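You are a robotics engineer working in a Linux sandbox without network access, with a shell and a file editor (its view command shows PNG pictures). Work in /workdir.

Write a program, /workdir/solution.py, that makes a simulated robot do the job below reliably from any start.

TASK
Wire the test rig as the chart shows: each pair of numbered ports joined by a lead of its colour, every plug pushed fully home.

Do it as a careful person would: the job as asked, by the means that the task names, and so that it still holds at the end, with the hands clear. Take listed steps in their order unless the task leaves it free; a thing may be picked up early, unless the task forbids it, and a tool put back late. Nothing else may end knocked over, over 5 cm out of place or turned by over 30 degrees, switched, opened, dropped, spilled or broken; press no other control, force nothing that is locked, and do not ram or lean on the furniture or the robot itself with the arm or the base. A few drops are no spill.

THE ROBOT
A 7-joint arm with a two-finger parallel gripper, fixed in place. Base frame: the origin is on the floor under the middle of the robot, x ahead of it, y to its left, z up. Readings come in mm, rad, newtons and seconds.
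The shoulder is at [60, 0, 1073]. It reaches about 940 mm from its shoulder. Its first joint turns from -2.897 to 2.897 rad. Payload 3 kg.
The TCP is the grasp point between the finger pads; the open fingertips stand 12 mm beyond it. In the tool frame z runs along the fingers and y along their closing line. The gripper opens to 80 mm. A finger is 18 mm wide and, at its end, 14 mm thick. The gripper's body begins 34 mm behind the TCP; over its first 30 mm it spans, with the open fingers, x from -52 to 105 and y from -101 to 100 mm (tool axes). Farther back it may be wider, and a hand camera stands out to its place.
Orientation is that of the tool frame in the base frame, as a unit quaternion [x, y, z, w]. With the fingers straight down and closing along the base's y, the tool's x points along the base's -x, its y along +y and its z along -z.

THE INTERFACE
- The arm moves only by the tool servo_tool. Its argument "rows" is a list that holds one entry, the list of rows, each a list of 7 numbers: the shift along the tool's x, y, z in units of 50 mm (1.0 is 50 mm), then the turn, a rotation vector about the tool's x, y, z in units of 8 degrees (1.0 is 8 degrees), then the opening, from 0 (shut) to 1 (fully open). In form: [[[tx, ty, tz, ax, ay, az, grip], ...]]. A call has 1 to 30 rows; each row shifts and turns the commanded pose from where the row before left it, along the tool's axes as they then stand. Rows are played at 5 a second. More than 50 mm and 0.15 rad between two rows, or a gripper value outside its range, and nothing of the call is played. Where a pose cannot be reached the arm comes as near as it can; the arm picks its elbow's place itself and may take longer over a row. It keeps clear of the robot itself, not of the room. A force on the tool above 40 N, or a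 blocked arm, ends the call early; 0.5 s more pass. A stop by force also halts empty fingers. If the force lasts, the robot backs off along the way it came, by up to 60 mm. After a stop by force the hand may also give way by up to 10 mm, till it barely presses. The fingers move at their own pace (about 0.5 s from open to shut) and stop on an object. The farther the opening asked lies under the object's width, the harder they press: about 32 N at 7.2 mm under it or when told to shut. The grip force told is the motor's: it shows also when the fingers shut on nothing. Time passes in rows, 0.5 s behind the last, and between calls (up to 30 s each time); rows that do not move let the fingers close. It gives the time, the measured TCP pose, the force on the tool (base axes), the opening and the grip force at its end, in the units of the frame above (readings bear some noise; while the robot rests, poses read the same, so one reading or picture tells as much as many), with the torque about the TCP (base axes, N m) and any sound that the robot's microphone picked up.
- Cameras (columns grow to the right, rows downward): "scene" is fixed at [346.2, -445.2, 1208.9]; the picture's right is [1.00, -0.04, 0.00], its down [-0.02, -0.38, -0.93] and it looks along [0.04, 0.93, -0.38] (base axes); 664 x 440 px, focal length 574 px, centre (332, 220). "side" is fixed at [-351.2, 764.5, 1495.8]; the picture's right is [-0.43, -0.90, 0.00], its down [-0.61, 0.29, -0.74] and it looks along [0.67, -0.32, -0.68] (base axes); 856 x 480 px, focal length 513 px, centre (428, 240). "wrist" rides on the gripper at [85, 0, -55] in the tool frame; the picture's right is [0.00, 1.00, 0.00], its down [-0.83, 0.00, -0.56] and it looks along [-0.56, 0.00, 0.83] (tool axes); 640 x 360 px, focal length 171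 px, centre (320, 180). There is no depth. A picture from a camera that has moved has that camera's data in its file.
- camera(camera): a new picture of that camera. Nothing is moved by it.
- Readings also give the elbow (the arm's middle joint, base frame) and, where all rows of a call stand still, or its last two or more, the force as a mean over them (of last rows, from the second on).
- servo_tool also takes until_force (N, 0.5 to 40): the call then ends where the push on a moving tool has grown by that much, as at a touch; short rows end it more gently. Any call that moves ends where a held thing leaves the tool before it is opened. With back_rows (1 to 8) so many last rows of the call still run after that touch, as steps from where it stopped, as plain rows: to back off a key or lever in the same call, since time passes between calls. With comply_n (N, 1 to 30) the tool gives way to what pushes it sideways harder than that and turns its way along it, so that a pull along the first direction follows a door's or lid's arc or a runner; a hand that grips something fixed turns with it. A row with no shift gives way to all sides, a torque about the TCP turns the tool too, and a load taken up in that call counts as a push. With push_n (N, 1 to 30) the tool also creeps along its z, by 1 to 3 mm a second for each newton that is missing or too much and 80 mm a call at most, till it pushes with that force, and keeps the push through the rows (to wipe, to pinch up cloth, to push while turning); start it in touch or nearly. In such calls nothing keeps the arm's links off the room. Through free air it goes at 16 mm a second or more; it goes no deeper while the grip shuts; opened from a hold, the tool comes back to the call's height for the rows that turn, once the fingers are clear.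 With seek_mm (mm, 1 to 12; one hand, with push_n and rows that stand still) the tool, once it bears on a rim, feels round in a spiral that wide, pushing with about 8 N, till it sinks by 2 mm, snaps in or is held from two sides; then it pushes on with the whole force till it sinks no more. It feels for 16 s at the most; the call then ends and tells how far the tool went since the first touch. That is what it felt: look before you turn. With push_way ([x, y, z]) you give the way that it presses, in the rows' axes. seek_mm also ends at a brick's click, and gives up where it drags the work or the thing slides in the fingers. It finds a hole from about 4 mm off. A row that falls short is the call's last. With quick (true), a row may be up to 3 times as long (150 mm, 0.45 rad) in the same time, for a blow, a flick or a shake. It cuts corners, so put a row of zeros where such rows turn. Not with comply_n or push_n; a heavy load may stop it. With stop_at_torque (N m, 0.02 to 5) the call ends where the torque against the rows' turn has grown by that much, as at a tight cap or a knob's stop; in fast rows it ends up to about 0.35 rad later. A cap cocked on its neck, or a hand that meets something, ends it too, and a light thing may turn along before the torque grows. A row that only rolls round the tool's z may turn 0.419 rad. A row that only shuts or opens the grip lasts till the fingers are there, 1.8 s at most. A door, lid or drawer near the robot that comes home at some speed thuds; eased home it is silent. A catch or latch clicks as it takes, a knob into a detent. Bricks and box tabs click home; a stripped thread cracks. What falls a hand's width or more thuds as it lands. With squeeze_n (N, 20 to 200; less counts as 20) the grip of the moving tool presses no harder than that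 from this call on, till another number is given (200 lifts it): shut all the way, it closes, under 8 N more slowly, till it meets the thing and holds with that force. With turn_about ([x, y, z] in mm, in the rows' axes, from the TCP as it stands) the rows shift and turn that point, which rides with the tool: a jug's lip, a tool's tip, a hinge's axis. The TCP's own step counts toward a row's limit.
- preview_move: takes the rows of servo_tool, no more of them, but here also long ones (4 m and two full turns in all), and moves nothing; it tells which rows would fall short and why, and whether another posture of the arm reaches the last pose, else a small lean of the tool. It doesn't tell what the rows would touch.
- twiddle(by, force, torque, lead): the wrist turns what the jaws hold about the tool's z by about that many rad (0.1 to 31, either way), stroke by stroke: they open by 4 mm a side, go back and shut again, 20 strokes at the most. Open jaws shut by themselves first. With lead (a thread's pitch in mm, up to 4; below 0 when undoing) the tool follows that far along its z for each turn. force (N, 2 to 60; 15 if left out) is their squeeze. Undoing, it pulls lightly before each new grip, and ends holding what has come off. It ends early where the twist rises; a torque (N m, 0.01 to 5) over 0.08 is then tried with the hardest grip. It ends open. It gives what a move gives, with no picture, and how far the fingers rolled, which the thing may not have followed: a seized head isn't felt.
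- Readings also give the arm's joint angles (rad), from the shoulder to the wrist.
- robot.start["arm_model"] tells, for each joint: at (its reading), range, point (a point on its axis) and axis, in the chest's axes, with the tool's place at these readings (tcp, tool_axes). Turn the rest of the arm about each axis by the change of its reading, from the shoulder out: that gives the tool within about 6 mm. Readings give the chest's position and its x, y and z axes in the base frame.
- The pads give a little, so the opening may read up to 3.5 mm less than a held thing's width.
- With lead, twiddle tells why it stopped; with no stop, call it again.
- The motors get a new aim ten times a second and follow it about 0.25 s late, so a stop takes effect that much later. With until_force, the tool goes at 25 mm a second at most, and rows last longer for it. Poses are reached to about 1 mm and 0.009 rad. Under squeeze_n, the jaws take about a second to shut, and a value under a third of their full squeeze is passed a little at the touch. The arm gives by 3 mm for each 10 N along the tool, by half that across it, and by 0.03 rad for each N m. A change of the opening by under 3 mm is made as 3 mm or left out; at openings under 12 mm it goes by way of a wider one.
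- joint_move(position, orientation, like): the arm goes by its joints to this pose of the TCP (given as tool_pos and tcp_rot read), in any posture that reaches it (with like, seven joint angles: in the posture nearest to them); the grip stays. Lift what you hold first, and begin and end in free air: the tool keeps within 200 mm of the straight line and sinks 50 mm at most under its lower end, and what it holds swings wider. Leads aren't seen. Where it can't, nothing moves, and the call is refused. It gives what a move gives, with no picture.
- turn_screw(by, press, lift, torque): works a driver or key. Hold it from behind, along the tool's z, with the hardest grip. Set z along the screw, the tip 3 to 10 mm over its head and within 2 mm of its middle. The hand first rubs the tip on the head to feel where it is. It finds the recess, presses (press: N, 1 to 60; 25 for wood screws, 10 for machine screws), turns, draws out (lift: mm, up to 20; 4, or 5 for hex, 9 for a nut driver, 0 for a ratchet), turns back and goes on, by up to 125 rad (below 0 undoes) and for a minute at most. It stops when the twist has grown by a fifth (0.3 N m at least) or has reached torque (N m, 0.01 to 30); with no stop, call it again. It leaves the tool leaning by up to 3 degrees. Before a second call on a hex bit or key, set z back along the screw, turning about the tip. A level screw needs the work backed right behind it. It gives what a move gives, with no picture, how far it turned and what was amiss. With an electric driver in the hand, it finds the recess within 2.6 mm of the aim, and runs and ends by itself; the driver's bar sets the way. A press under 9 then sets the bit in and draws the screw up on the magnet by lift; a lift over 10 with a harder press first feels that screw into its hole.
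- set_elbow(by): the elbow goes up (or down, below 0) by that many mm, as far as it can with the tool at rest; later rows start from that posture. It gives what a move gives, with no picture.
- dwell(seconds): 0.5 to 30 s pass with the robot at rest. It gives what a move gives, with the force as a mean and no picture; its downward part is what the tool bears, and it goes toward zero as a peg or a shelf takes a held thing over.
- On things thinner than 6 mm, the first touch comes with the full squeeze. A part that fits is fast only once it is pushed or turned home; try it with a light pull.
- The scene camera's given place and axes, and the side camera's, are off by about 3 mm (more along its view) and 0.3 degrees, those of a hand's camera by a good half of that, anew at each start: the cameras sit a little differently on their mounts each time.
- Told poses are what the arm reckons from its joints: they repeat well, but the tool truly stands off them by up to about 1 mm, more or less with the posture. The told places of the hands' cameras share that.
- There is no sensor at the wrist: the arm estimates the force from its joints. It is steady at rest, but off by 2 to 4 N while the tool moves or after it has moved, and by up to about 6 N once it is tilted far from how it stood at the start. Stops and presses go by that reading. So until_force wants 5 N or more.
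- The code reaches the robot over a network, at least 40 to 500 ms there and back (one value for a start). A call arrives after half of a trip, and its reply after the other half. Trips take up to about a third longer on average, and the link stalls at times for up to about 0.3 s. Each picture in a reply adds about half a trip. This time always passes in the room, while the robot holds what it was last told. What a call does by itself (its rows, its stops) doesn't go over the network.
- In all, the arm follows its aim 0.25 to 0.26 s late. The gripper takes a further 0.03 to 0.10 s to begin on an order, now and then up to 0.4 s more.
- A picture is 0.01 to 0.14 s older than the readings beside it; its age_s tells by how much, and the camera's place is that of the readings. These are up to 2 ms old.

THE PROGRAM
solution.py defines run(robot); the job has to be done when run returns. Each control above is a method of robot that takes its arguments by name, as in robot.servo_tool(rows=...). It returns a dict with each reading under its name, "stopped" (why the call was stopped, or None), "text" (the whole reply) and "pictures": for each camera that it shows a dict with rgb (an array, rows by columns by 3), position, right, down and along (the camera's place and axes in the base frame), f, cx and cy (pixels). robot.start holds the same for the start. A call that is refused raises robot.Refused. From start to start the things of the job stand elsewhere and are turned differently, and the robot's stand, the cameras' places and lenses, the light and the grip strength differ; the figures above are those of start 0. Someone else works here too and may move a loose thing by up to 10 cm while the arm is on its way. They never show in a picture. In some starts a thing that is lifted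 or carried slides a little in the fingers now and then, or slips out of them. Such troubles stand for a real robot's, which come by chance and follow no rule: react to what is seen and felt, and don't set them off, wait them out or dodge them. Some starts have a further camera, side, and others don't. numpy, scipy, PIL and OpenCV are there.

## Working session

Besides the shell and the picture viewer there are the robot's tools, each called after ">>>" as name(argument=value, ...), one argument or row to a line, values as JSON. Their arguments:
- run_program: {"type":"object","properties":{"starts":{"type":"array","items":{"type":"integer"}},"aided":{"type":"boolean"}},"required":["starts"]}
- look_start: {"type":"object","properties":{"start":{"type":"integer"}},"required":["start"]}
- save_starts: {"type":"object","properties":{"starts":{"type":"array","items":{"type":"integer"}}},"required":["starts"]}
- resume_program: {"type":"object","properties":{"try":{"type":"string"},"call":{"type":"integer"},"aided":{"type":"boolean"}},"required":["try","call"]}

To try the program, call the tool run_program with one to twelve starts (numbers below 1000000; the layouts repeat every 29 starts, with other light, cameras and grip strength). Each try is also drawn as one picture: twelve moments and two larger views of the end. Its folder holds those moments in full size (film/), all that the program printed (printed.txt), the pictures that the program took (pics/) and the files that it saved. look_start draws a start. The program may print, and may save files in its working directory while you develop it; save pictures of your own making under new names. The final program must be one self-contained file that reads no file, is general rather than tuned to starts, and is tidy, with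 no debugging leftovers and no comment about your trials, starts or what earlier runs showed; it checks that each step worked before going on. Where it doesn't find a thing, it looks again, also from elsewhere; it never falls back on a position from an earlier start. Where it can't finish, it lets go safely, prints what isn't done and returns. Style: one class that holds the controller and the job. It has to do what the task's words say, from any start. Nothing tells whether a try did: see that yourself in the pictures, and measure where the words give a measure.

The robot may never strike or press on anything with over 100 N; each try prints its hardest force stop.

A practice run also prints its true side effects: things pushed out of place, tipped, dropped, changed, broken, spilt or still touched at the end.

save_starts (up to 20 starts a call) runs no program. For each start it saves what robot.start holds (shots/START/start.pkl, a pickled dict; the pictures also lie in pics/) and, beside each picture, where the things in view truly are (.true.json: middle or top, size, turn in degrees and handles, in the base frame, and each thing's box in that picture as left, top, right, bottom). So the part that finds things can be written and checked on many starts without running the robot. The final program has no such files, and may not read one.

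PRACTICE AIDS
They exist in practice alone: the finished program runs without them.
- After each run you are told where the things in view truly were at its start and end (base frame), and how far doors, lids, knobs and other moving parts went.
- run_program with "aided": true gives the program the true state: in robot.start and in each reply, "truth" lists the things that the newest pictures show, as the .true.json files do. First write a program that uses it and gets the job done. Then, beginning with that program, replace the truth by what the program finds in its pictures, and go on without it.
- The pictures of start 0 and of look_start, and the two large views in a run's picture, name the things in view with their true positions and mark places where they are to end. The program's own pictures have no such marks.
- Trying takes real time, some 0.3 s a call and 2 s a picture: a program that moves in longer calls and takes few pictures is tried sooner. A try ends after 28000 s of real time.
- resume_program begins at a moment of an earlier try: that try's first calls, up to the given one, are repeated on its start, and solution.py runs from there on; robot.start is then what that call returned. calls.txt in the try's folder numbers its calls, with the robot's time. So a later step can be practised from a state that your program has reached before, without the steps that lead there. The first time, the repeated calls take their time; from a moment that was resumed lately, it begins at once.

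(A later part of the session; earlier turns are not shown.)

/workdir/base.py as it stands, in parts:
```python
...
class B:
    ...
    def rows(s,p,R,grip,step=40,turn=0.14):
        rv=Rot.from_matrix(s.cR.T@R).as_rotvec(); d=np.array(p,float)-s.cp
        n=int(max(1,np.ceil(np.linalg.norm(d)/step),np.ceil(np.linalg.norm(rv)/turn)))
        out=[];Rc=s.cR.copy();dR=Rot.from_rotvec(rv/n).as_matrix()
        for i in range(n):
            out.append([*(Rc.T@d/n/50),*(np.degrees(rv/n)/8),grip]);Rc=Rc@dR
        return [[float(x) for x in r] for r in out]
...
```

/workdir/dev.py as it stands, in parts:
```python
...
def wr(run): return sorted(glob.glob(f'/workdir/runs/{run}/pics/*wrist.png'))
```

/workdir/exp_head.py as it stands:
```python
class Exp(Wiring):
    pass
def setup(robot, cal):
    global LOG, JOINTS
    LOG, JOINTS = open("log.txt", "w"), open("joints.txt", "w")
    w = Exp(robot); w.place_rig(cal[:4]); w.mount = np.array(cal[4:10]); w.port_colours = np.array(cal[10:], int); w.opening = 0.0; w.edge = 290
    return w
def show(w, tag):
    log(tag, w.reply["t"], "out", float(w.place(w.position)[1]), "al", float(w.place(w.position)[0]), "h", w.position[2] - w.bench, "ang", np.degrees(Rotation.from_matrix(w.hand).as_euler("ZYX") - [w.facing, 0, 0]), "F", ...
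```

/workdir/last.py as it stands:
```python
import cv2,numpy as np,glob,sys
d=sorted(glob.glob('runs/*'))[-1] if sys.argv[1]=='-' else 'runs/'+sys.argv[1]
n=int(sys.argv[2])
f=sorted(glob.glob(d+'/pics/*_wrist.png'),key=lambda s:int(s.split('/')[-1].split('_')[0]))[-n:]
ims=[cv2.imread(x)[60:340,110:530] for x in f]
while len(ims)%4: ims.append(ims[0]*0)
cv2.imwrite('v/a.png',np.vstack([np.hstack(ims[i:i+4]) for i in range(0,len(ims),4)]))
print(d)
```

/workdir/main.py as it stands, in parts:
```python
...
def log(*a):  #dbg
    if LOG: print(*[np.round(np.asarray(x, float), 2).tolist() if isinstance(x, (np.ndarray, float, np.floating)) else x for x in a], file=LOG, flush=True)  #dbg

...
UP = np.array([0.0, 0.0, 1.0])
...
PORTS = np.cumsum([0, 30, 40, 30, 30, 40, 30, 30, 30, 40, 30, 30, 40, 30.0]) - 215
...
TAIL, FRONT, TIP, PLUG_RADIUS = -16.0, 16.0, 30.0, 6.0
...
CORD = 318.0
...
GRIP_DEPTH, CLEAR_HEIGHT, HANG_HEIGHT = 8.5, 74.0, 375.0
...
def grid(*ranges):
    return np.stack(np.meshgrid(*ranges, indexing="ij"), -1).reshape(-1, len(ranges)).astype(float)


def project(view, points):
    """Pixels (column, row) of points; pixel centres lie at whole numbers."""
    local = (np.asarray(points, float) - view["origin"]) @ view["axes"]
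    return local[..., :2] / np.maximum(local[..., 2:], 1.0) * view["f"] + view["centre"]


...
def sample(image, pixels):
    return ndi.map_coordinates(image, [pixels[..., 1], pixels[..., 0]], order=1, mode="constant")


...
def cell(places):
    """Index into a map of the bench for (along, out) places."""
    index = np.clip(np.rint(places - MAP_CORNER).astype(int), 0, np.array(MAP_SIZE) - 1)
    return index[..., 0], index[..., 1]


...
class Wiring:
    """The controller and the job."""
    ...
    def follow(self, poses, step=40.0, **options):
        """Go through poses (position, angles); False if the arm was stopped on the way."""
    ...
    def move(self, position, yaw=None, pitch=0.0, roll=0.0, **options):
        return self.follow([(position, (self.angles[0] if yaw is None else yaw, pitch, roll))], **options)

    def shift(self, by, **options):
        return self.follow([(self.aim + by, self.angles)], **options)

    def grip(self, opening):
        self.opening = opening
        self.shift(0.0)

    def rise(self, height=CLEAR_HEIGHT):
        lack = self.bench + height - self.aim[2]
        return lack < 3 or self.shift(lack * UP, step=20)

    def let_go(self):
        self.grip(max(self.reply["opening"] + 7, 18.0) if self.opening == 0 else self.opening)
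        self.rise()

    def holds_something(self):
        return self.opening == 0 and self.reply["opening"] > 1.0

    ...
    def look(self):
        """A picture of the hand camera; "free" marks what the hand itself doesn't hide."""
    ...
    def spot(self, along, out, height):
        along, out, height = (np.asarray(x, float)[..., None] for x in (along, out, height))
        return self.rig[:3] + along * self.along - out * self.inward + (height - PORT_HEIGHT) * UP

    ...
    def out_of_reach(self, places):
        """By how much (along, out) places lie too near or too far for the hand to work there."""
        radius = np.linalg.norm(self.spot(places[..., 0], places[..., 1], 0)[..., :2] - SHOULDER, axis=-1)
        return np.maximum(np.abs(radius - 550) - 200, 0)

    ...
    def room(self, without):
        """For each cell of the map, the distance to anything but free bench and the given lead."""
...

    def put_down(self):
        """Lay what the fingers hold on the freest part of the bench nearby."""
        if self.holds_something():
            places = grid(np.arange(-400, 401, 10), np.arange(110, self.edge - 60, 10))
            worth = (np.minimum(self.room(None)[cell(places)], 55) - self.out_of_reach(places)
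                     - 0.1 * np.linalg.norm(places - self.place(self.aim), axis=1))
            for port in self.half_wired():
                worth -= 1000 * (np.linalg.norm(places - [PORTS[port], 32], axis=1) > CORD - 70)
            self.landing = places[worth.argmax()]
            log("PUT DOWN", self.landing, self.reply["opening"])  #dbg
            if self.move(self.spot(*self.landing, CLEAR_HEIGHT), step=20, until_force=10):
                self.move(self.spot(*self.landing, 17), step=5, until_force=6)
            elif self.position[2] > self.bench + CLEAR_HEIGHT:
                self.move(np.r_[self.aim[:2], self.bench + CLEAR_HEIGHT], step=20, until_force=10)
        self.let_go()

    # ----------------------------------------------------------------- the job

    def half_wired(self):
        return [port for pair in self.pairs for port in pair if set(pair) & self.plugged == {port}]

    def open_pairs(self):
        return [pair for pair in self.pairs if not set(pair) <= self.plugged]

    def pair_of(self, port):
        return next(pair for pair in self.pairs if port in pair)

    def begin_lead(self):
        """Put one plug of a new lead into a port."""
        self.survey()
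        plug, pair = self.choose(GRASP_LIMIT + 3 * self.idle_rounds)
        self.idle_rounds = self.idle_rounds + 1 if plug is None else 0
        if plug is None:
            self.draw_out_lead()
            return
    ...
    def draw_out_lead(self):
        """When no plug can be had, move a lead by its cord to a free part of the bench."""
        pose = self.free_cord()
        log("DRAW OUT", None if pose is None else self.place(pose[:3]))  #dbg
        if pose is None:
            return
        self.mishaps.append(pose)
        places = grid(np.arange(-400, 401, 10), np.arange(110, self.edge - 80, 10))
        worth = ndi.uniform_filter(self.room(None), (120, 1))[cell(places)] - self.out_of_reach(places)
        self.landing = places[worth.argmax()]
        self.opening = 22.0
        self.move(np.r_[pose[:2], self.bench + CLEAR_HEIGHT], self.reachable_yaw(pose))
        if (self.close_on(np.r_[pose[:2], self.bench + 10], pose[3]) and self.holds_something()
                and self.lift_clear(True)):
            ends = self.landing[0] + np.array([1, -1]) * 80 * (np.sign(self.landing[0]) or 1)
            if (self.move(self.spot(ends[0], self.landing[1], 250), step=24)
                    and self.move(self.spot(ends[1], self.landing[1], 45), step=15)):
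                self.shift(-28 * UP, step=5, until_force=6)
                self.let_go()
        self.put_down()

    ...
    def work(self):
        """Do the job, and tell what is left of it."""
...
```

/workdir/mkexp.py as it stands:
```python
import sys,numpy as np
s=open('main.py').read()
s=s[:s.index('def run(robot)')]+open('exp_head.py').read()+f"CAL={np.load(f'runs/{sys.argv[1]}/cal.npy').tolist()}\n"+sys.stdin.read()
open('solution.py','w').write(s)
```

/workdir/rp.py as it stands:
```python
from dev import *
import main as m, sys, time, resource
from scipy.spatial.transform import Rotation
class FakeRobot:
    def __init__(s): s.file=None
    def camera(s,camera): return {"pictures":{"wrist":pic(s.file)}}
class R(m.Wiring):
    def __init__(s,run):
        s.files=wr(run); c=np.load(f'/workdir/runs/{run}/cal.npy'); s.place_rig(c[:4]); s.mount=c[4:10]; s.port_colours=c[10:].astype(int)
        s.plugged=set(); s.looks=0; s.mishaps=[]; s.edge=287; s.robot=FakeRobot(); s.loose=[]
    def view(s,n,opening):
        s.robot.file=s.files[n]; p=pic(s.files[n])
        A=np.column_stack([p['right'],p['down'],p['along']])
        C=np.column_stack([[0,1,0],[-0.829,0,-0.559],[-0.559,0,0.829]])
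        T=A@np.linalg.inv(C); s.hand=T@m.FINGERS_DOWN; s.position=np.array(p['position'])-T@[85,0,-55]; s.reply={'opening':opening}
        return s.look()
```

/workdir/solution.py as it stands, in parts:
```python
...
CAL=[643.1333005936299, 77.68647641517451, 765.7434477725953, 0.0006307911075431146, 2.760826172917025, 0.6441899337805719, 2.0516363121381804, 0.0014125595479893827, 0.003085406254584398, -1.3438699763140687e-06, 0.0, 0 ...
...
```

View /workdir/v/a.png

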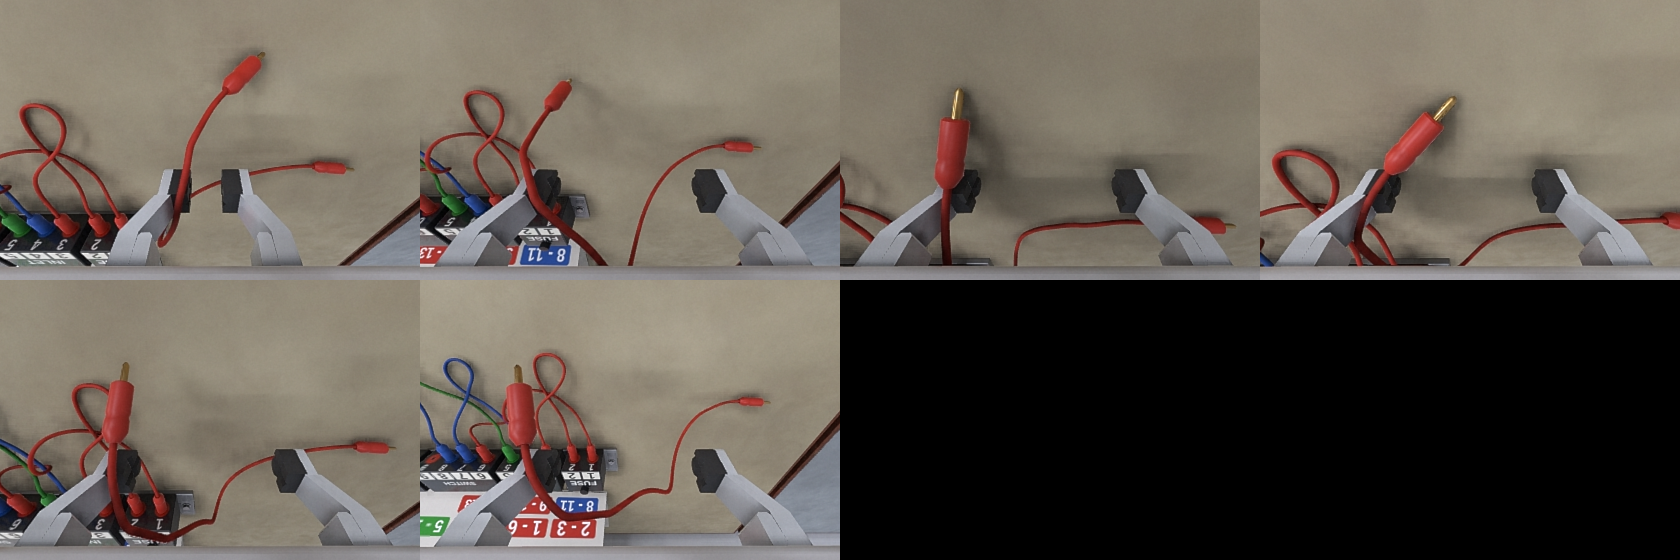

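```bash
cd /workdir && ls shots | head -3; ls shots/0 shots/0/pics 2>/dev/null | head -20; python mkexp.py 016_start1000 <<'EOF'
def run(robot):
    w = setup(robot, CAL)
    w.shift(-28 * UP, step=5, until_force=6)
    w.grip(18.0)
    w.rise(); w.look()
    w.opening = 80.0
    w.move(w.spot(-330, 180, 130)); w.look()
    for roll in (1.2, 0.0, -0.9, -1.2, 0.0):
        w.move(w.aim, None, 0.0, roll); w.look(); show(w, roll)
    w.rise(200); w.look()
EOF
```

```text
0
1
10
shots/0:
pics
start.pkl

shots/0/pics:
000_scene.json
000_scene.png
000_scene.true.json
000_side.json
000_side.png
000_side.true.json
000_wrist.json
000_wrist.png
000_wrist.true.json
```

>>> resume_program(
  try="016_start1000",
  call=429,
)

```text
start 1000: the program ran to its end; ended at 852 s after 18 calls; force stops 0; side effects: none; picture: runs/022_start1000/film.png
truly, at the start (base frame, mm): red lead middle [505.0, 327.0, 744.0]; red plug middle [510.0, 223.0, 746.0], turned -3.0 degrees; red plug middle [547.0, 235.0, 746.0], turned 17.0 degrees; red lead middle [478.0, -183.0, 745.0]; red plug middle [408.0, -104.0, 746.0], turned 112.0 degrees; red plug middle [448.0, -90.0, 746.0], turned 168.0 degrees; blue lead middle [470.0, 327.0, 743.0]; blue plug middle [430.0, 238.0, 746.0], turned 170.0 degrees; blue plug middle [467.0, 221.0, 746.0], turned 15.0 degrees; green lead middle [459.0, -36.0, 743.0]; green plug middle [499.0, 48.0, 746.0], turned 119.0 degrees; green plug middle [538.0, 34.0, 746.0], turned 19.0 degrees; blue lead middle [628.0, -197.0, 743.0]; blue plug middle [574.0, -111.0, 746.0], turned 117.0 degrees; blue plug middle [613.0, -94.0, 746.0], turned 104.0 degrees; red lead middle [699.0, 482.0, 743.0]
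truly, at the end (base frame, mm): red lead middle [566.0, 204.0, 755.0]; red plug middle [634.0, 123.0, 766.0], turned 75.0 degrees; red plug middle [634.0, 293.0, 766.0], turned 103.0 degrees; red lead middle [540.0, 246.0, 755.0]; red plug middle [634.0, 223.0, 766.0], turned -89.0 degrees; red plug middle [634.0, 263.0, 766.0], turned -112.0 degrees; blue lead middle [545.0, 139.0, 753.0]; blue plug middle [633.0, 192.0, 766.0], turned -57.0 degrees; blue plug middle [633.0, 93.0, 766.0], turned 146.0 degrees; green lead middle [546.0, 69.0, 752.0]; green plug middle [634.0, -7.0, 766.0], turned -90.0 degrees; green plug middle [634.0, 163.0, 766.0], turned -76.0 degrees; blue lead middle [536.0, 16.0, 753.0]; blue plug middle [633.0, 63.0, 766.0], turned 81.0 degrees; blue plug middle [634.0, -37.0, 766.0], turned 97.0 degrees; red lead middle [565.0, 391.0, 746.0]
```

```bash
cd /workdir && python last.py - 8; cut -c1-200 runs/022_start1000/log.txt; cut -c1-150 runs/022_start1000/joints.txt
```

```text
runs/022_start1000
1.2 839.5 out 180.13 al -330.13 h 130.36 ang [-0.23, 0.13, 68.9] F [-1.4, -0.3, -0.33] 79.9  []
0.0 842.5 out 180.13 al -329.73 h 129.96 ang [-0.04, 0.0, -0.23] F [0.2, -0.3, -0.9] 79.9  []
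-0.9 845.1 out 180.73 al -329.93 h 130.66 ang [-0.25, -0.36, -51.44] F [-0.4, 0.46, -2.15] 79.9  []
-1.2 846.7 out 180.82 al -330.33 h 130.56 ang [-0.29, -0.03, -68.4] F [0.9, 1.56, -1.79] 79.9  []
0.0 849.6 out 180.03 al -329.63 h 130.16 ang [-0.04, 0.0, -0.11] F [-2.1, 0.59, 1.0] 79.9  []
830.9 [493.0, 396.0, 784.0] [0.76, 0.59, -0.02, 2.06, 0.02, 0.49, 0.73] 2.7 [-2.1, 0.4, 0.1] None []
832.8 [493.0, 396.0, 756.0] [0.76, 0.65, -0.02, 2.04, 0.02, 0.45, 0.73] 2.7 [0.0, -0.5, -0.6] None []
833.9 [493.0, 396.0, 756.0] [0.76, 0.65, -0.02, 2.04, 0.02, 0.45, 0.73] 17.7 [0.0, -0.4, -0.8] None []
835.2 [493.0, 396.0, 813.0] [0.76, 0.52, -0.02, 2.08, 0.02, 0.55, 0.73] 17.7 [-2.5, -0.3, -0.5] None []
836.6 [463.0, 407.0, 869.0] [0.8, 0.37, -0.01, 2.14, 0.0, 0.63, 0.79] 79.9 [0.1, -0.6, -1.2] None []
839.5 [463.0, 408.0, 870.0] [-0.23, 0.6, 0.85, 2.26, 1.8, 0.63, -1.25] 79.9 [-1.4, 0.2, -0.4] None []
842.5 [463.0, 407.0, 870.0] [0.81, 0.37, -0.02, 2.14, 0.01, 0.64, 0.79] 79.9 [0.2, -0.3, -0.9] None []
845.1 [462.0, 408.0, 870.0] [1.08, 0.8, -0.16, 1.46, -0.38, 1.65, 1.06] 79.9 [-0.4, -1.4, -1.7] None []
846.7 [462.0, 408.0, 870.0] [1.14, 1.03, -0.2, 1.16, -0.46, 1.98, 0.99] 79.9 [0.9, -1.1, -2.1] None []
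849.6 [463.0, 407.0, 870.0] [0.78, 0.37, 0.01, 2.14, -0.01, 0.64, 0.8] 79.9 [-2.1, 0.6, 1.0] None []
851.4 [463.0, 408.0, 939.0] [0.78, 0.24, 0.01, 2.12, -0.01, 0.79, 0.8] 79.9 [-1.8, 1.0, 0.3] None []
```

View /workdir/v/a.png

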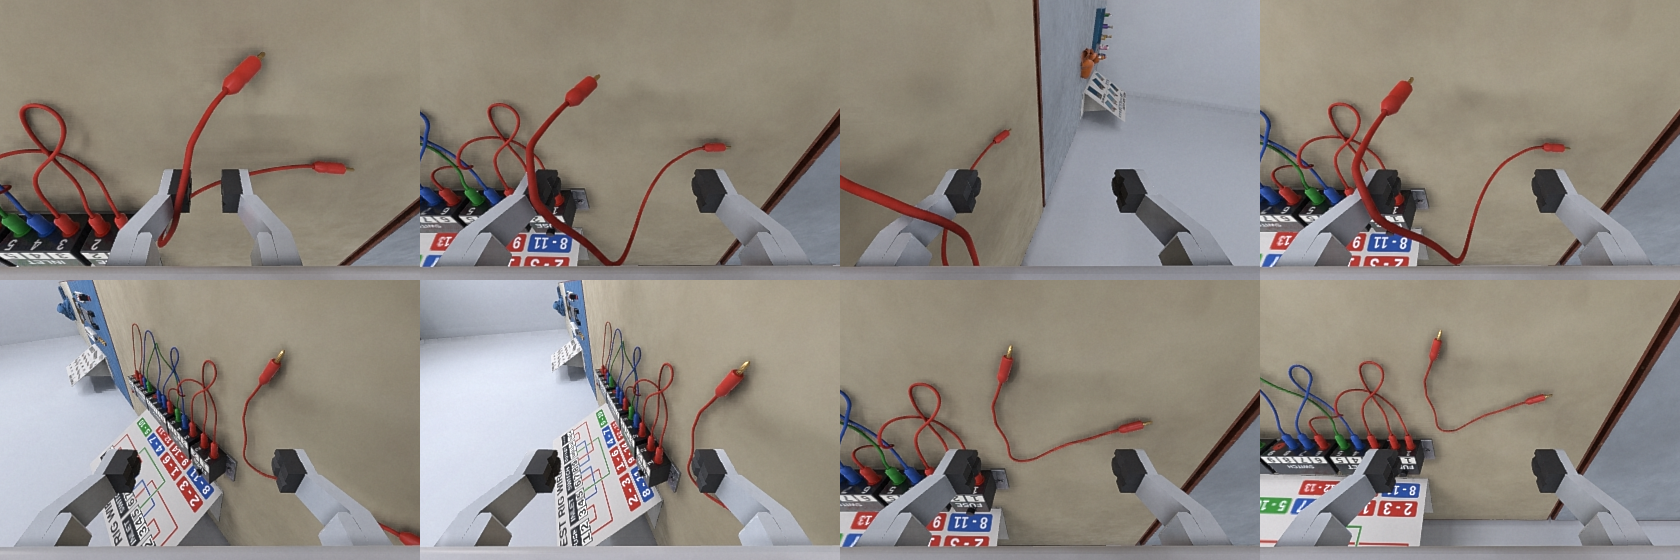

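```bash
cd /workdir && cat > t11.py <<'EOF'
from rp import *
import cv2,glob,re
def spine(w,side,half):
    knots=np.array([[-9,side*(half+5),-6],[-9,side*(half+9),10],[-9,side*(half+23),26]])
    pts=np.vstack([np.linspace(knots[i],knots[i+1],15) for i in (0,1)])
    return w.position+pts@w.hand.T
w=R('016_start1000'); ims=[]
for run in ('019_start1000','022_start1000'):
    w.files=wr(run)
    for n in range(len(w.files)):
        v=w.view(n,80.0); im=v['rgb'][...,::-1].copy(); out=[]
        for side in (1,-1):
            px=m.project(v,spine(w,side,40)); out.append(round(float(m.sample(v['mask'].max(0),px).sum()),1))
            for p in px: cv2.circle(im,tuple(np.rint(p).astype(int).tolist()),0,(0,255,255),1)
        print(run,n,out); ims.append(im[200:345,150:490])
cv2.imwrite('v/a.png',cv2.resize(np.vstack([np.hstack(ims[i:i+2]) for i in (1,7,14)]),None,fx=2,fy=2))
for d in sorted(glob.glob('runs/01[0126]_*')):
    run=d[5:]
    try: w=R(run)
    except Exception as e: continue
    ns=[int(x) for x in re.findall(r'^mate (\d+)',open(d+'/log.txt').read(),re.M)]
    vals=[]
    for n in ns[:4]:
        v=w.view(n,80.0)
        vals.append(max(round(float(m.sample(v['mask'].max(0),m.project(v,spine(w,s,40))).sum()),1) for s in (1,-1)))
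    print(run,vals)
EOF
python t11.py
```

```text
019_start1000 0 [0.9, 8.8]
019_start1000 1 [0.0, 4.9]
019_start1000 2 [0.0, 3.4]
019_start1000 3 [0.0, 4.0]
019_start1000 4 [0.0, 6.0]
019_start1000 5 [0.0, 9.0]
019_start1000 6 [0.0, 1.6]
019_start1000 7 [0.0, 8.1]
019_start1000 8 [0.0, 4.4]
022_start1000 0 [0.6, 8.9]
022_start1000 1 [0.0, 6.0]
022_start1000 2 [0.0, 2.3]
022_start1000 3 [0.0, 4.0]
022_start1000 4 [0.0, 0.0]
022_start1000 5 [0.0, 0.0]
022_start1000 6 [0.0, 0.0]
022_start1000 7 [0.0, 0.0]
010_start12 [0.0, 0.0, 0.0, 0.0]
010_start14 [0.0, 0.0, 0.0, 0.0]
010_start19 [0.0, 0.0, 0.0, 0.0]
010_start2 [0.0, 0.0, 0.0, 0.0]
010_start6 [0.0, 0.0, 0.0, 0.0]
010_start9 [0.0, 0.0, 0.0, 0.0]
011_start1 [0.0]
011_start10 [0.3, 0.7, 0.4, 0.6]
011_start11 [0.0]
011_start13 [0.0]
011_start15 [0.0, 0.0, 0.0, 0.0]
011_start16 [0.0, 0.0, 0.0, 0.0]
011_start17 [0.0, 0.0, 0.0, 0.0]
011_start18 [0.0, 0.0, 0.0, 0.0]
011_start3 [0.0, 0.0, 0.0, 0.0]
011_start5 [0.0, 0.0, 0.0, 0.0]
011_start7 [0.0, 0.0, 0.0, 0.0]
011_start8 [0.0, 0.0, 0.0, 0.0]
012_start30 [0.0, 0.0, 0.0, 0.0]
012_start32 [0.0, 0.0, 0.0, 0.0]
012_start33 [0.0, 0.0, 0.0, 0.0]
012_start34 [0.0, 0.0, 0.0, 0.0]
012_start40 [0.0, 0.0, 0.0, 0.0]
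012_start42 [0.0, 0.0, 0.0, 0.0]
016_start1000 [0.0, 0.0, 0.1, 0.2]
016_start2003 [0.0, 0.0, 0.0, 0.0]
016_start30010 [0.0, 0.0, 0.0, 0.0]
016_start400016 [0.0, 0.0, 0.1, 0.0]
016_start61 [0.0, 0.0, 0.0, 0.0]
016_start77 [0.0, 0.0, 0.0, 0.0]
```

View /workdir/v/a.png

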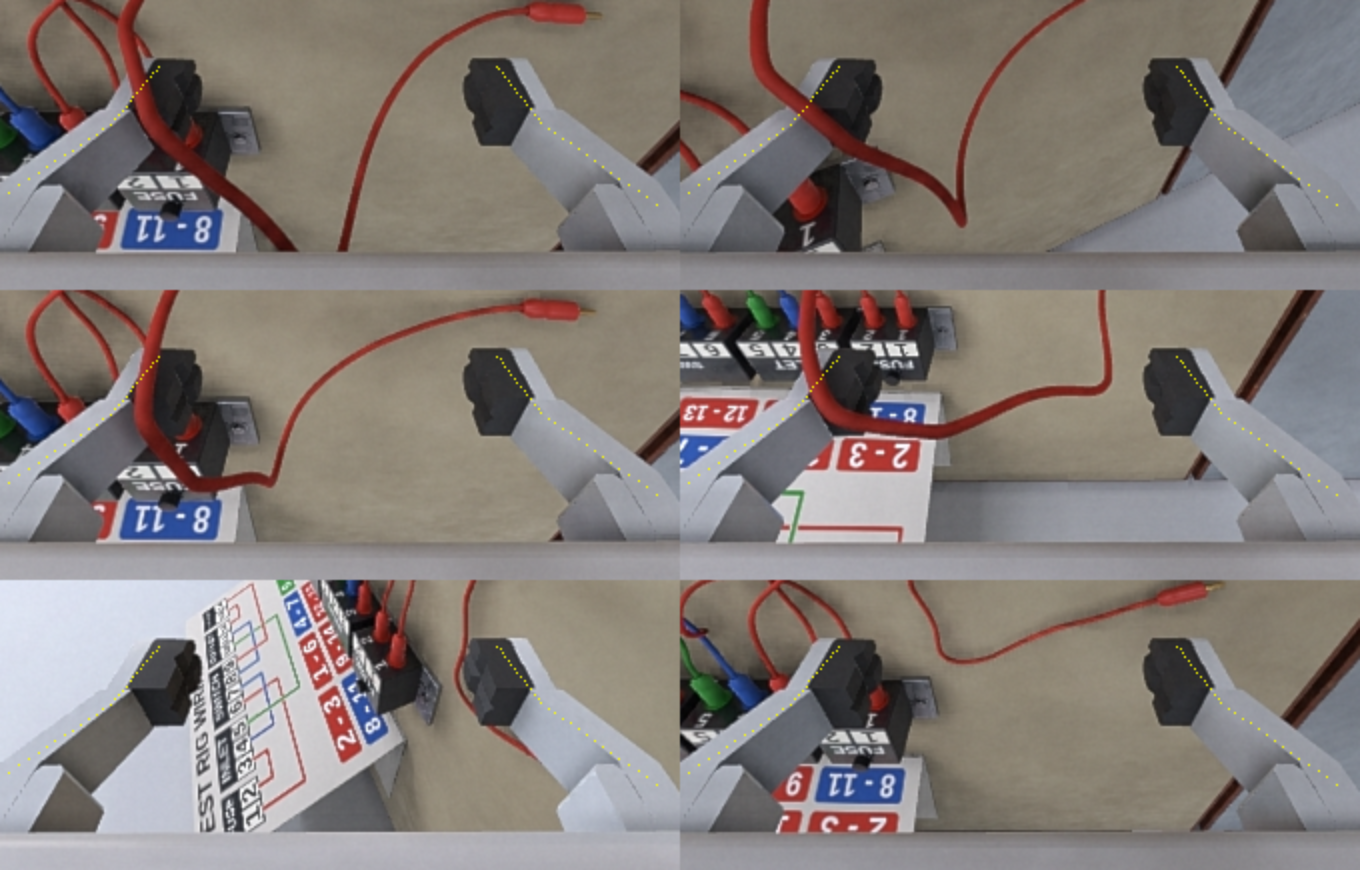

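```bash
cd /workdir && cp main.py old3.py && python - <<'EOF'
s=open('main.py').read()
old=s[s.index('    def put_down(self):'):s.index('    # ----------------------------------------------------------------- the job')]
new='''    def put_down(self):
        """Lay what the fingers hold on the freest part of the bench nearby, and leave them clear."""
        if self.holds_something():
            places = grid(np.arange(-400, 401, 10), np.arange(110, self.edge - 60, 10))
            worth = (np.minimum(self.room(None)[cell(places)], 55) - self.out_of_reach(places)
                     - 0.1 * np.linalg.norm(places - self.place(self.aim), axis=1))
            for port in self.half_wired():
                worth -= 1000 * (np.linalg.norm(places - [PORTS[port], 32], axis=1) > CORD - 70)
            self.landing = places[worth.argmax()]
            log("PUT DOWN", self.landing, self.reply["opening"])  #dbg
            if not self.move(self.spot(*self.landing, CLEAR_HEIGHT), step=20, until_force=10):
                self.shift(min(self.bench + CLEAR_HEIGHT - self.aim[2], 0) * UP, step=20, until_force=10)
            elif self.reply["opening"] > PLUG_RADIUS:
                self.move(self.spot(*self.landing, 17), step=5, until_force=6)
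        self.let_go()
        self.clear_fingers()

    def clear_fingers(self):
        """A cord that is let go may spring up and lodge on a finger: look, and tip it off."""
        spine = np.array([(-9, np.interp(z, [-6, 10, 26], [45, 49, 63]), z) for z in range(-6, 27)])
        self.opening = 80.0
        self.move(np.r_[self.aim[:2], max(self.aim[2], self.bench + 130)])
        for roll in (1.0, 1.2, 1.2):
            view = self.look()
            seen = {side: sample(view["mask"].max(0), project(view, self.position + spine * [1, side, 1] @ self.hand.T))
                    for side in (1, -1)}
            hooked = [side for side in seen if seen[side].max() > 0.9]
            if not hooked:
                return
            log("HOOKED", self.looks, hooked)  #dbg
            place = self.spot(np.clip(self.place(self.aim)[0], -330, 330), 180, 130)
            self.follow([(place, (self.facing, 0, roll * side)) for side in (0, hooked[0], 0)])

'''
s=s.replace(old,new)
s=s.replace('''        places = grid(np.arange(-400, 401, 10), np.arange(110, self.edge - 80, 10))
        worth = ndi.uniform''','''        places = grid(np.arange(-340, 341, 10), np.arange(110, self.edge - 80, 10))
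        worth = ndi.uniform''')
s=s.replace('''self.landing[1], 45), step=15)):
                self.shift(-28 * UP, step=5, until_force=6)
                self.let_go()''','''self.landing[1], CLEAR_HEIGHT), step=15)):
                self.let_go()''')
open('main.py','w').write(s)
EOF
cat > faulty.py <<'EOF'
class Faulty:
    """Practice only: lets what is held slip out during chosen kinds of move."""
    def __init__(self, robot, rng):
        self.r, self.rng, self.start, self.Refused = robot, rng, robot.start, robot.Refused
        self.opening, self.count, self.w = 80, 0, None
    def __getattr__(self, name):
        return getattr(self.r, name)
    def servo_tool(self, rows, **o):
        import sys
        names, f = [], sys._getframe()
        while f: names.append(f.f_code.co_name); f = f.f_back
        R = rows[0]
        phase = next((n for n in ("lift_clear", "lay_out", "insert") if n in names), None)
        if (phase and "push_n" not in o and "press_and_release" not in names and "settle" not in names and R[0][6] == 0 and len(R) > 2
                and 9 < self.opening < 13 and self.count < 5 and self.rng.random() < {"lift_clear": 0.09, "lay_out": 0.2, "insert": 0.1}[phase]):
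            k = int(self.rng.integers(1, len(R)))
            self.count += 1
            self.r.servo_tool(rows=[R[:k]], **o)
            self.r.servo_tool(rows=[[[0.0] * 6 + [0.25]] * 2])
            reply = dict(self.r.servo_tool(rows=[[[0.0] * 7]]))
            reply["stopped"] = "SLIP (injected)"
            log("SLIP", phase, "second" if "finish_lead" in names else "first", reply["t"], self.w.place(np.array(reply["tool_pos"])), reply["tool_pos"][2] - self.w.bench, reply["opening"])
        else:
            reply = self.r.servo_tool(rows=rows, **o)
        self.opening = reply["opening"]
        return reply
def run(robot):
    global LOG, JOINTS
    LOG, JOINTS = open("log.txt", "w"), open("joints.txt", "w")
    f = Faulty(robot, np.random.default_rng(int(robot.start["pictures"]["scene"]["rgb"].sum())))
    f.w = Wiring(f)
    print(f.w.work() or "wired")
EOF
python mkexp.py 016_start1000 <<'EOF'
def run(robot):
    w = setup(robot, CAL)
    w.shift(-28 * UP, step=5, until_force=6)
    w.put_down.__func__
    w.let_go(); w.clear_fingers(); w.rise(200); w.look()
EOF
```

```text
(no output)
```

>>> resume_program(
  try="016_start1000",
  call=429,
)

```text
start 1000: the program ran to its end; ended at 848 s after 11 calls; force stops 0; side effects: none; picture: runs/023_start1000/film.png
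truly, at the start (base frame, mm): red lead middle [505.0, 327.0, 744.0]; red plug middle [510.0, 223.0, 746.0], turned -3.0 degrees; red plug middle [547.0, 235.0, 746.0], turned 17.0 degrees; red lead middle [478.0, -183.0, 745.0]; red plug middle [408.0, -104.0, 746.0], turned 112.0 degrees; red plug middle [448.0, -90.0, 746.0], turned 168.0 degrees; blue lead middle [470.0, 327.0, 743.0]; blue plug middle [430.0, 238.0, 746.0], turned 170.0 degrees; blue plug middle [467.0, 221.0, 746.0], turned 15.0 degrees; green lead middle [459.0, -36.0, 743.0]; green plug middle [499.0, 48.0, 746.0], turned 119.0 degrees; green plug middle [538.0, 34.0, 746.0], turned 19.0 degrees; blue lead middle [628.0, -197.0, 743.0]; blue plug middle [574.0, -111.0, 746.0], turned 117.0 degrees; blue plug middle [613.0, -94.0, 746.0], turned 104.0 degrees; red lead middle [699.0, 482.0, 743.0]
truly, at the end (base frame, mm): red lead middle [566.0, 204.0, 755.0]; red plug middle [634.0, 123.0, 766.0], turned 75.0 degrees; red plug middle [634.0, 293.0, 766.0], turned 103.0 degrees; red lead middle [540.0, 246.0, 755.0]; red plug middle [634.0, 223.0, 766.0], turned -89.0 degrees; red plug middle [634.0, 263.0, 766.0], turned -112.0 degrees; blue lead middle [545.0, 139.0, 753.0]; blue plug middle [633.0, 192.0, 766.0], turned -57.0 degrees; blue plug middle [633.0, 93.0, 766.0], turned 146.0 degrees; green lead middle [546.0, 69.0, 752.0]; green plug middle [634.0, -7.0, 766.0], turned -90.0 degrees; green plug middle [634.0, 163.0, 766.0], turned -76.0 degrees; blue lead middle [536.0, 16.0, 753.0]; blue plug middle [633.0, 63.0, 766.0], turned 81.0 degrees; blue plug middle [634.0, -37.0, 766.0], turned 97.0 degrees; red lead middle [415.0, 436.0, 745.0]
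```

```bash
cd /workdir && cat runs/023_start1000/log.txt; python - <<'EOF'
s=open('main.py').read()
open('solution.py','w').write(s[:s.index('def run(robot)')]+open('faulty.py').read())
EOF
python -m py_compile solution.py
```

```text
HOOKED 1 [-1]
HOOKED 2 [1]
```

>>> run_program(
  starts=[0,1,3,5,11,13],
)

```text
start 0: the program ran to its end; ended at 992 s after 544 calls; force stops 0; side effects: none; picture: runs/024_start0/film.png
truly, at the start (base frame, mm): red lead middle [105.0, 606.0, 743.0]; red plug middle [163.0, 523.0, 746.0], turned 118.0 degrees; red plug middle [194.0, 551.0, 746.0], turned 122.0 degrees; red lead middle [506.0, 284.0, 743.0]; red plug middle [414.0, 330.0, 746.0], turned 100.0 degrees; red plug middle [440.0, 363.0, 746.0], turned 110.0 degrees; blue lead middle [56.0, 720.0, 743.0]; blue plug middle [114.0, 636.0, 746.0], turned 162.0 degrees; blue plug middle [143.0, 666.0, 746.0], turned 153.0 degrees; green lead middle [366.0, 485.0, 743.0]; green plug middle [263.0, 491.0, 746.0], turned -158.0 degrees; green plug middle [275.0, 532.0, 746.0], turned 149.0 degrees; blue lead middle [586.0, 293.0, 743.0]; blue plug middle [507.0, 359.0, 746.0], turned 157.0 degrees; blue plug middle [540.0, 385.0, 746.0], turned 143.0 degrees; red lead middle [225.0, 719.0, 743.0]
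truly, at the end (base frame, mm): red lead middle [239.0, 592.0, 758.0]; red plug middle [298.0, 669.0, 766.0], turned -45.0 degrees; red plug middle [326.0, 641.0, 766.0], turned -42.0 degrees; red lead middle [471.0, 389.0, 759.0]; red plug middle [580.0, 387.0, 766.0], turned -45.0 degrees; red plug middle [460.0, 507.0, 766.0], turned -57.0 degrees; blue lead middle [410.0, 432.0, 755.0]; blue plug middle [439.0, 528.0, 766.0], turned -2.0 degrees; blue plug middle [510.0, 458.0, 766.0], turned 78.0 degrees; green lead middle [365.0, 475.0, 750.0]; green plug middle [368.0, 599.0, 766.0], turned -45.0 degrees; green plug middle [488.0, 479.0, 766.0], turned 137.0 degrees; blue lead middle [313.0, 516.0, 753.0]; blue plug middle [347.0, 620.0, 766.0], turned 145.0 degrees; blue plug middle [418.0, 549.0, 766.0], turned 152.0 degrees; red lead middle [275.0, 564.0, 757.0]
wired

start 1: the program ran to its end; ended at 1407 s after 678 calls; force stops 1, the hardest at 40 N; side effects: none; picture: runs/024_start1/film.png
truly, at the start (base frame, mm): red lead middle [21.0, 650.0, 743.0]; red plug middle [77.0, 564.0, 746.0], turned 91.0 degrees; red plug middle [107.0, 593.0, 746.0], turned 103.0 degrees; red lead middle [449.0, 154.0, 743.0]; red plug middle [418.0, 252.0, 746.0], turned 26.0 degrees; red plug middle [460.0, 256.0, 746.0], turned 21.0 degrees; blue lead middle [207.0, 584.0, 743.0]; blue plug middle [289.0, 523.0, 746.0], turned 169.0 degrees; blue plug middle [309.0, 560.0, 746.0], turned 153.0 degrees; green lead middle [405.0, 374.0, 743.0]; green plug middle [336.0, 451.0, 746.0], turned 157.0 degrees; green plug middle [372.0, 472.0, 746.0], turned 105.0 degrees; blue lead middle [781.0, 254.0, 743.0]; blue plug middle [678.0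, 264.0, 746.0], turned -168.0 degrees; blue plug middle [691.0, 304.0, 746.0], turned 177.0 degrees; red lead middle [107.0, 635.0, 743.0]
truly, at the end (base frame, mm): red lead middle [309.0, 533.0, 750.0]; red plug middle [432.0, 535.0, 766.0], turned -45.0 degrees; red plug middle [312.0, 655.0, 766.0], turned -83.0 degrees; red lead middle [555.0, 328.0, 760.0]; red plug middle [595.0, 373.0, 766.0], turned -46.0 degrees; red plug middle [566.0, 401.0, 766.0], turned -26.0 degrees; blue lead middle [396.0, 501.0, 765.0]; blue plug middle [382.0, 585.0, 766.0], turned -45.0 degrees; blue plug middle [453.0, 514.0, 766.0], turned -45.0 degrees; green lead middle [418.0, 458.0, 767.0]; green plug middle [403.0, 562.0, 766.0], turned -45.0 degrees; green plug middle [524.0, 443.0, 766.0], turned -5.0 degrees; blue lead middle [444.0, 402.0, 767.0]; blue plug middle [475.0, 493.0, 766.0], turned 135.0 degrees; blue plug middle [545.0, 422.0, 766.0], turned 136.0 degrees; red lead middle [274.0, 611.0, 756.0]
wired

start 3: the program ran to its end; ended at 1075 s after 590 calls; force stops 1, the hardest at 40 N; side effects: none; picture: runs/024_start3/film.png
truly, at the start (base frame, mm): red lead middle [508.0, 364.0, 743.0]; red plug middle [518.0, 261.0, 746.0], turned 70.0 degrees; red plug middle [558.0, 274.0, 746.0], turned 85.0 degrees; red lead middle [462.0, -155.0, 743.0]; red plug middle [449.0, -50.0, 746.0], turned 118.0 degrees; red plug middle [489.0, -64.0, 746.0], turned 31.0 degrees; blue lead middle [466.0, 484.0, 743.0]; blue plug middle [460.0, 382.0, 746.0], turned 126.0 degrees; blue plug middle [501.0, 388.0, 746.0], turned -82.0 degrees; green lead middle [449.0, 19.0, 743.0]; green plug middle [486.0, 113.0, 746.0], turned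 73.0 degrees; green plug middle [523.0, 92.0, 746.0], turned 43.0 degrees; blue lead middle [550.0, -276.0, 743.0]; blue plug middle [575.0, -176.0, 746.0], turned 93.0 degrees; blue plug middle [612.0, -194.0, 746.0], turned 79.0 degrees; red lead middle [618.0, 455.0, 743.0]
truly, at the end (base frame, mm): red lead middle [535.0, 290.0, 756.0]; red plug middle [634.0, 313.0, 766.0], turned -149.0 degrees; red plug middle [634.0, 273.0, 766.0], turned -90.0 degrees; red lead middle [546.0, -71.0, 752.0]; red plug middle [634.0, -17.0, 766.0], turned -81.0 degrees; red plug middle [634.0, -57.0, 766.0], turned -86.0 degrees; blue lead middle [546.0, 193.0, 753.0]; blue plug middle [634.0, 243.0, 766.0], turned -90.0 degrees; blue plug middle [634.0, 143.0, 766.0], turned -3.0 degrees; green lead middle [569.0, 119.0, 764.0]; green plug middle [634.0, 43.0, 766.0], turned -90.0 degrees; green plug middle [634.0, 213.0, 766.0], turned -43.0 degrees; blue lead middle [545.0, 63.0, 754.0]; blue plug middle [634.0, 13.0, 766.0], turned 25.0 degrees; blue plug middle [634.0, 113.0, 766.0], turned 128.0 degrees; red lead middle [566.0, 240.0, 750.0]
wired

start 5: the program ran to its end; ended at 959 s after 534 calls; force stops 0; side effects: none; picture: runs/024_start5/film.png
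truly, at the start (base frame, mm): red lead middle [-13.0, 530.0, 743.0]; red plug middle [39.0, 441.0, 746.0], turned 88.0 degrees; red plug middle [70.0, 469.0, 746.0], turned 101.0 degrees; red lead middle [564.0, 146.0, 743.0]; red plug middle [507.0, 222.0, 746.0], turned 129.0 degrees; red plug middle [540.0, 248.0, 746.0], turned 73.0 degrees; blue lead middle [78.0, 589.0, 743.0]; blue plug middle [108.0, 491.0, 746.0], turned 144.0 degrees; blue plug middle [145.0, 511.0, 746.0], turned 135.0 degrees; green lead middle [411.0, 201.0, 743.0]; green plug middle [376.0, 298.0, 746.0], turned 135.0 degrees; green plug middle [417.0, 304.0, 746.0], turned 83.0 degrees; blue lead middle [703.0, 131.0, 743.0]; blue plug middle [600.0, 131.0, 746.0], turned -117.0 degrees; blue plug middle [609.0, 172.0, 746.0], turned -178.0 degrees; red lead middle [155.0, 442.0, 743.0]
truly, at the end (base frame, mm): red lead middle [280.0, 434.0, 757.0]; red plug middle [276.0, 549.0, 766.0], turned 49.0 degrees; red plug middle [396.0, 429.0, 766.0], turned 102.0 degrees; red lead middle [479.0, 221.0, 754.0]; red plug middle [531.0, 295.0, 766.0], turned -45.0 degrees; red plug middle [559.0, 267.0, 766.0], turned 134.0 degrees; blue lead middle [347.0, 370.0, 756.0]; blue plug middle [417.0, 408.0, 766.0], turned -44.0 degrees; blue plug middle [347.0, 479.0, 766.0], turned 135.0 degrees; green lead middle [370.0, 331.0, 754.0]; green plug middle [489.0, 337.0, 766.0], turned -46.0 degrees; green plug middle [368.0, 457.0, 766.0], turned 109.0 degrees; blue lead middle [409.0, 297.0, 765.0]; blue plug middle [439.0, 387.0, 766.0], turned -43.0 degrees; blue plug middle [510.0, 316.0, 766.0], turned -65.0 degrees; red lead middle [241.0, 445.0, 752.0]
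wired

start 11: the program ran to its end; ended at 937 s after 509 calls; force stops 0; side effects: none; picture: runs/024_start11/film.png
truly, at the start (base frame, mm): red lead middle [181.0, 529.0, 743.0]; red plug middle [267.0, 474.0, 746.0], turned 115.0 degrees; red plug middle [282.0, 513.0, 746.0], turned 127.0 degrees; red lead middle [657.0, 259.0, 743.0]; red plug middle [580.0, 328.0, 746.0], turned 81.0 degrees; red plug middle [614.0, 353.0, 746.0], turned 124.0 degrees; blue lead middle [145.0, 675.0, 743.0]; blue plug middle [207.0, 593.0, 746.0], turned 165.0 degrees; blue plug middle [235.0, 625.0, 746.0], turned 156.0 degrees; green lead middle [422.0, 438.0, 743.0]; green plug middle [365.0, 524.0, 746.0], turned 149.0 degrees; green plug middle [404.0, 539.0, 746.0], turned 96.0 degrees; blue lead middle [734.0, 228.0, 744.0]; blue plug middle [639.0, 267.0, 746.0], turned -68.0 degrees; blue plug middle [663.0, 304.0, 746.0], turned -133.0 degrees; red lead middle [275.0, 702.0, 743.0]
truly, at the end (base frame, mm): red lead middle [353.0, 623.0, 752.0]; red plug middle [403.0, 634.0, 766.0], turned -44.0 degrees; red plug middle [432.0, 606.0, 766.0], turned -46.0 degrees; red lead middle [588.0, 318.0, 750.0]; red plug middle [665.0, 373.0, 766.0], turned 153.0 degrees; red plug middle [637.0, 401.0, 766.0], turned 131.0 degrees; blue lead middle [435.0, 482.0, 765.0]; blue plug middle [523.0, 514.0, 766.0], turned -47.0 degrees; blue plug middle [453.0, 585.0, 766.0], turned 17.0 degrees; green lead middle [471.0, 439.0, 750.0]; green plug middle [474.0, 564.0, 766.0], turned 97.0 degrees; green plug middle [594.0, 444.0, 766.0], turned -23.0 degrees; blue lead middle [517.0, 397.0, 752.0]; blue plug middle [616.0, 422.0, 766.0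], turned -83.0 degrees; blue plug middle [545.0, 493.0, 766.0], turned 136.0 degrees; red lead middle [443.0, 554.0, 759.0]
wired

start 13: the program ran to its end; ended at 1393 s after 862 calls; force stops 1, the hardest at 40 N; side effects: none; picture: runs/024_start13/film.png
truly, at the start (base frame, mm): red lead middle [96.0, 573.0, 743.0]; red plug middle [155.0, 484.0, 746.0], turned 164.0 degrees; red plug middle [179.0, 518.0, 746.0], turned -47.0 degrees; red lead middle [457.0, 153.0, 743.0]; red plug middle [375.0, 210.0, 746.0], turned 99.0 degrees; red plug middle [402.0, 242.0, 746.0], turned -162.0 degrees; blue lead middle [147.0, 603.0, 744.0]; blue plug middle [223.0, 536.0, 746.0], turned -126.0 degrees; blue plug middle [245.0, 572.0, 746.0], turned -166.0 degrees; green lead middle [374.0, 275.0, 743.0]; green plug middle [293.0, 339.0, 746.0], turned 165.0 degrees; green plug middle [325.0, 366.0, 746.0], turned 116.0 degrees; blue lead middle [599.0, 265.0, 743.0]; blue plug middle [502.0, 301.0, 746.0], turned 176.0 degrees; blue plug middle [525.0, 337.0, 746.0], turned 162.0 degrees; red lead middle [84.0, 778.0, 743.0]
truly, at the end (base frame, mm): red lead middle [278.0, 534.0, 757.0]; red plug middle [182.0, 498.0, 747.0], turned -171.0 degrees; red plug middle [202.0, 485.0, 747.0], turned -45.0 degrees; red lead middle [486.0, 311.0, 752.0]; red plug middle [524.0, 373.0, 766.0], turned -45.0 degrees; red plug middle [496.0, 401.0, 766.0], turned 130.0 degrees; blue lead middle [281.0, 497.0, 755.0]; blue plug middle [382.0, 514.0, 766.0], turned 130.0 degrees; blue plug middle [312.0, 585.0, 766.0], turned 135.0 degrees; green lead middle [339.0, 450.0, 751.0]; green plug middle [453.0, 443.0, 766.0], turned -45.0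 degrees; green plug middle [333.0, 563.0, 766.0], turned 132.0 degrees; blue lead middle [367.0, 396.0, 760.0]; blue plug middle [474.0, 422.0, 766.0], turned 137.0 degrees; blue plug middle [404.0, 493.0, 766.0], turned 136.0 degrees; red lead middle [248.0, 541.0, 758.0]
2-3 not joined
```

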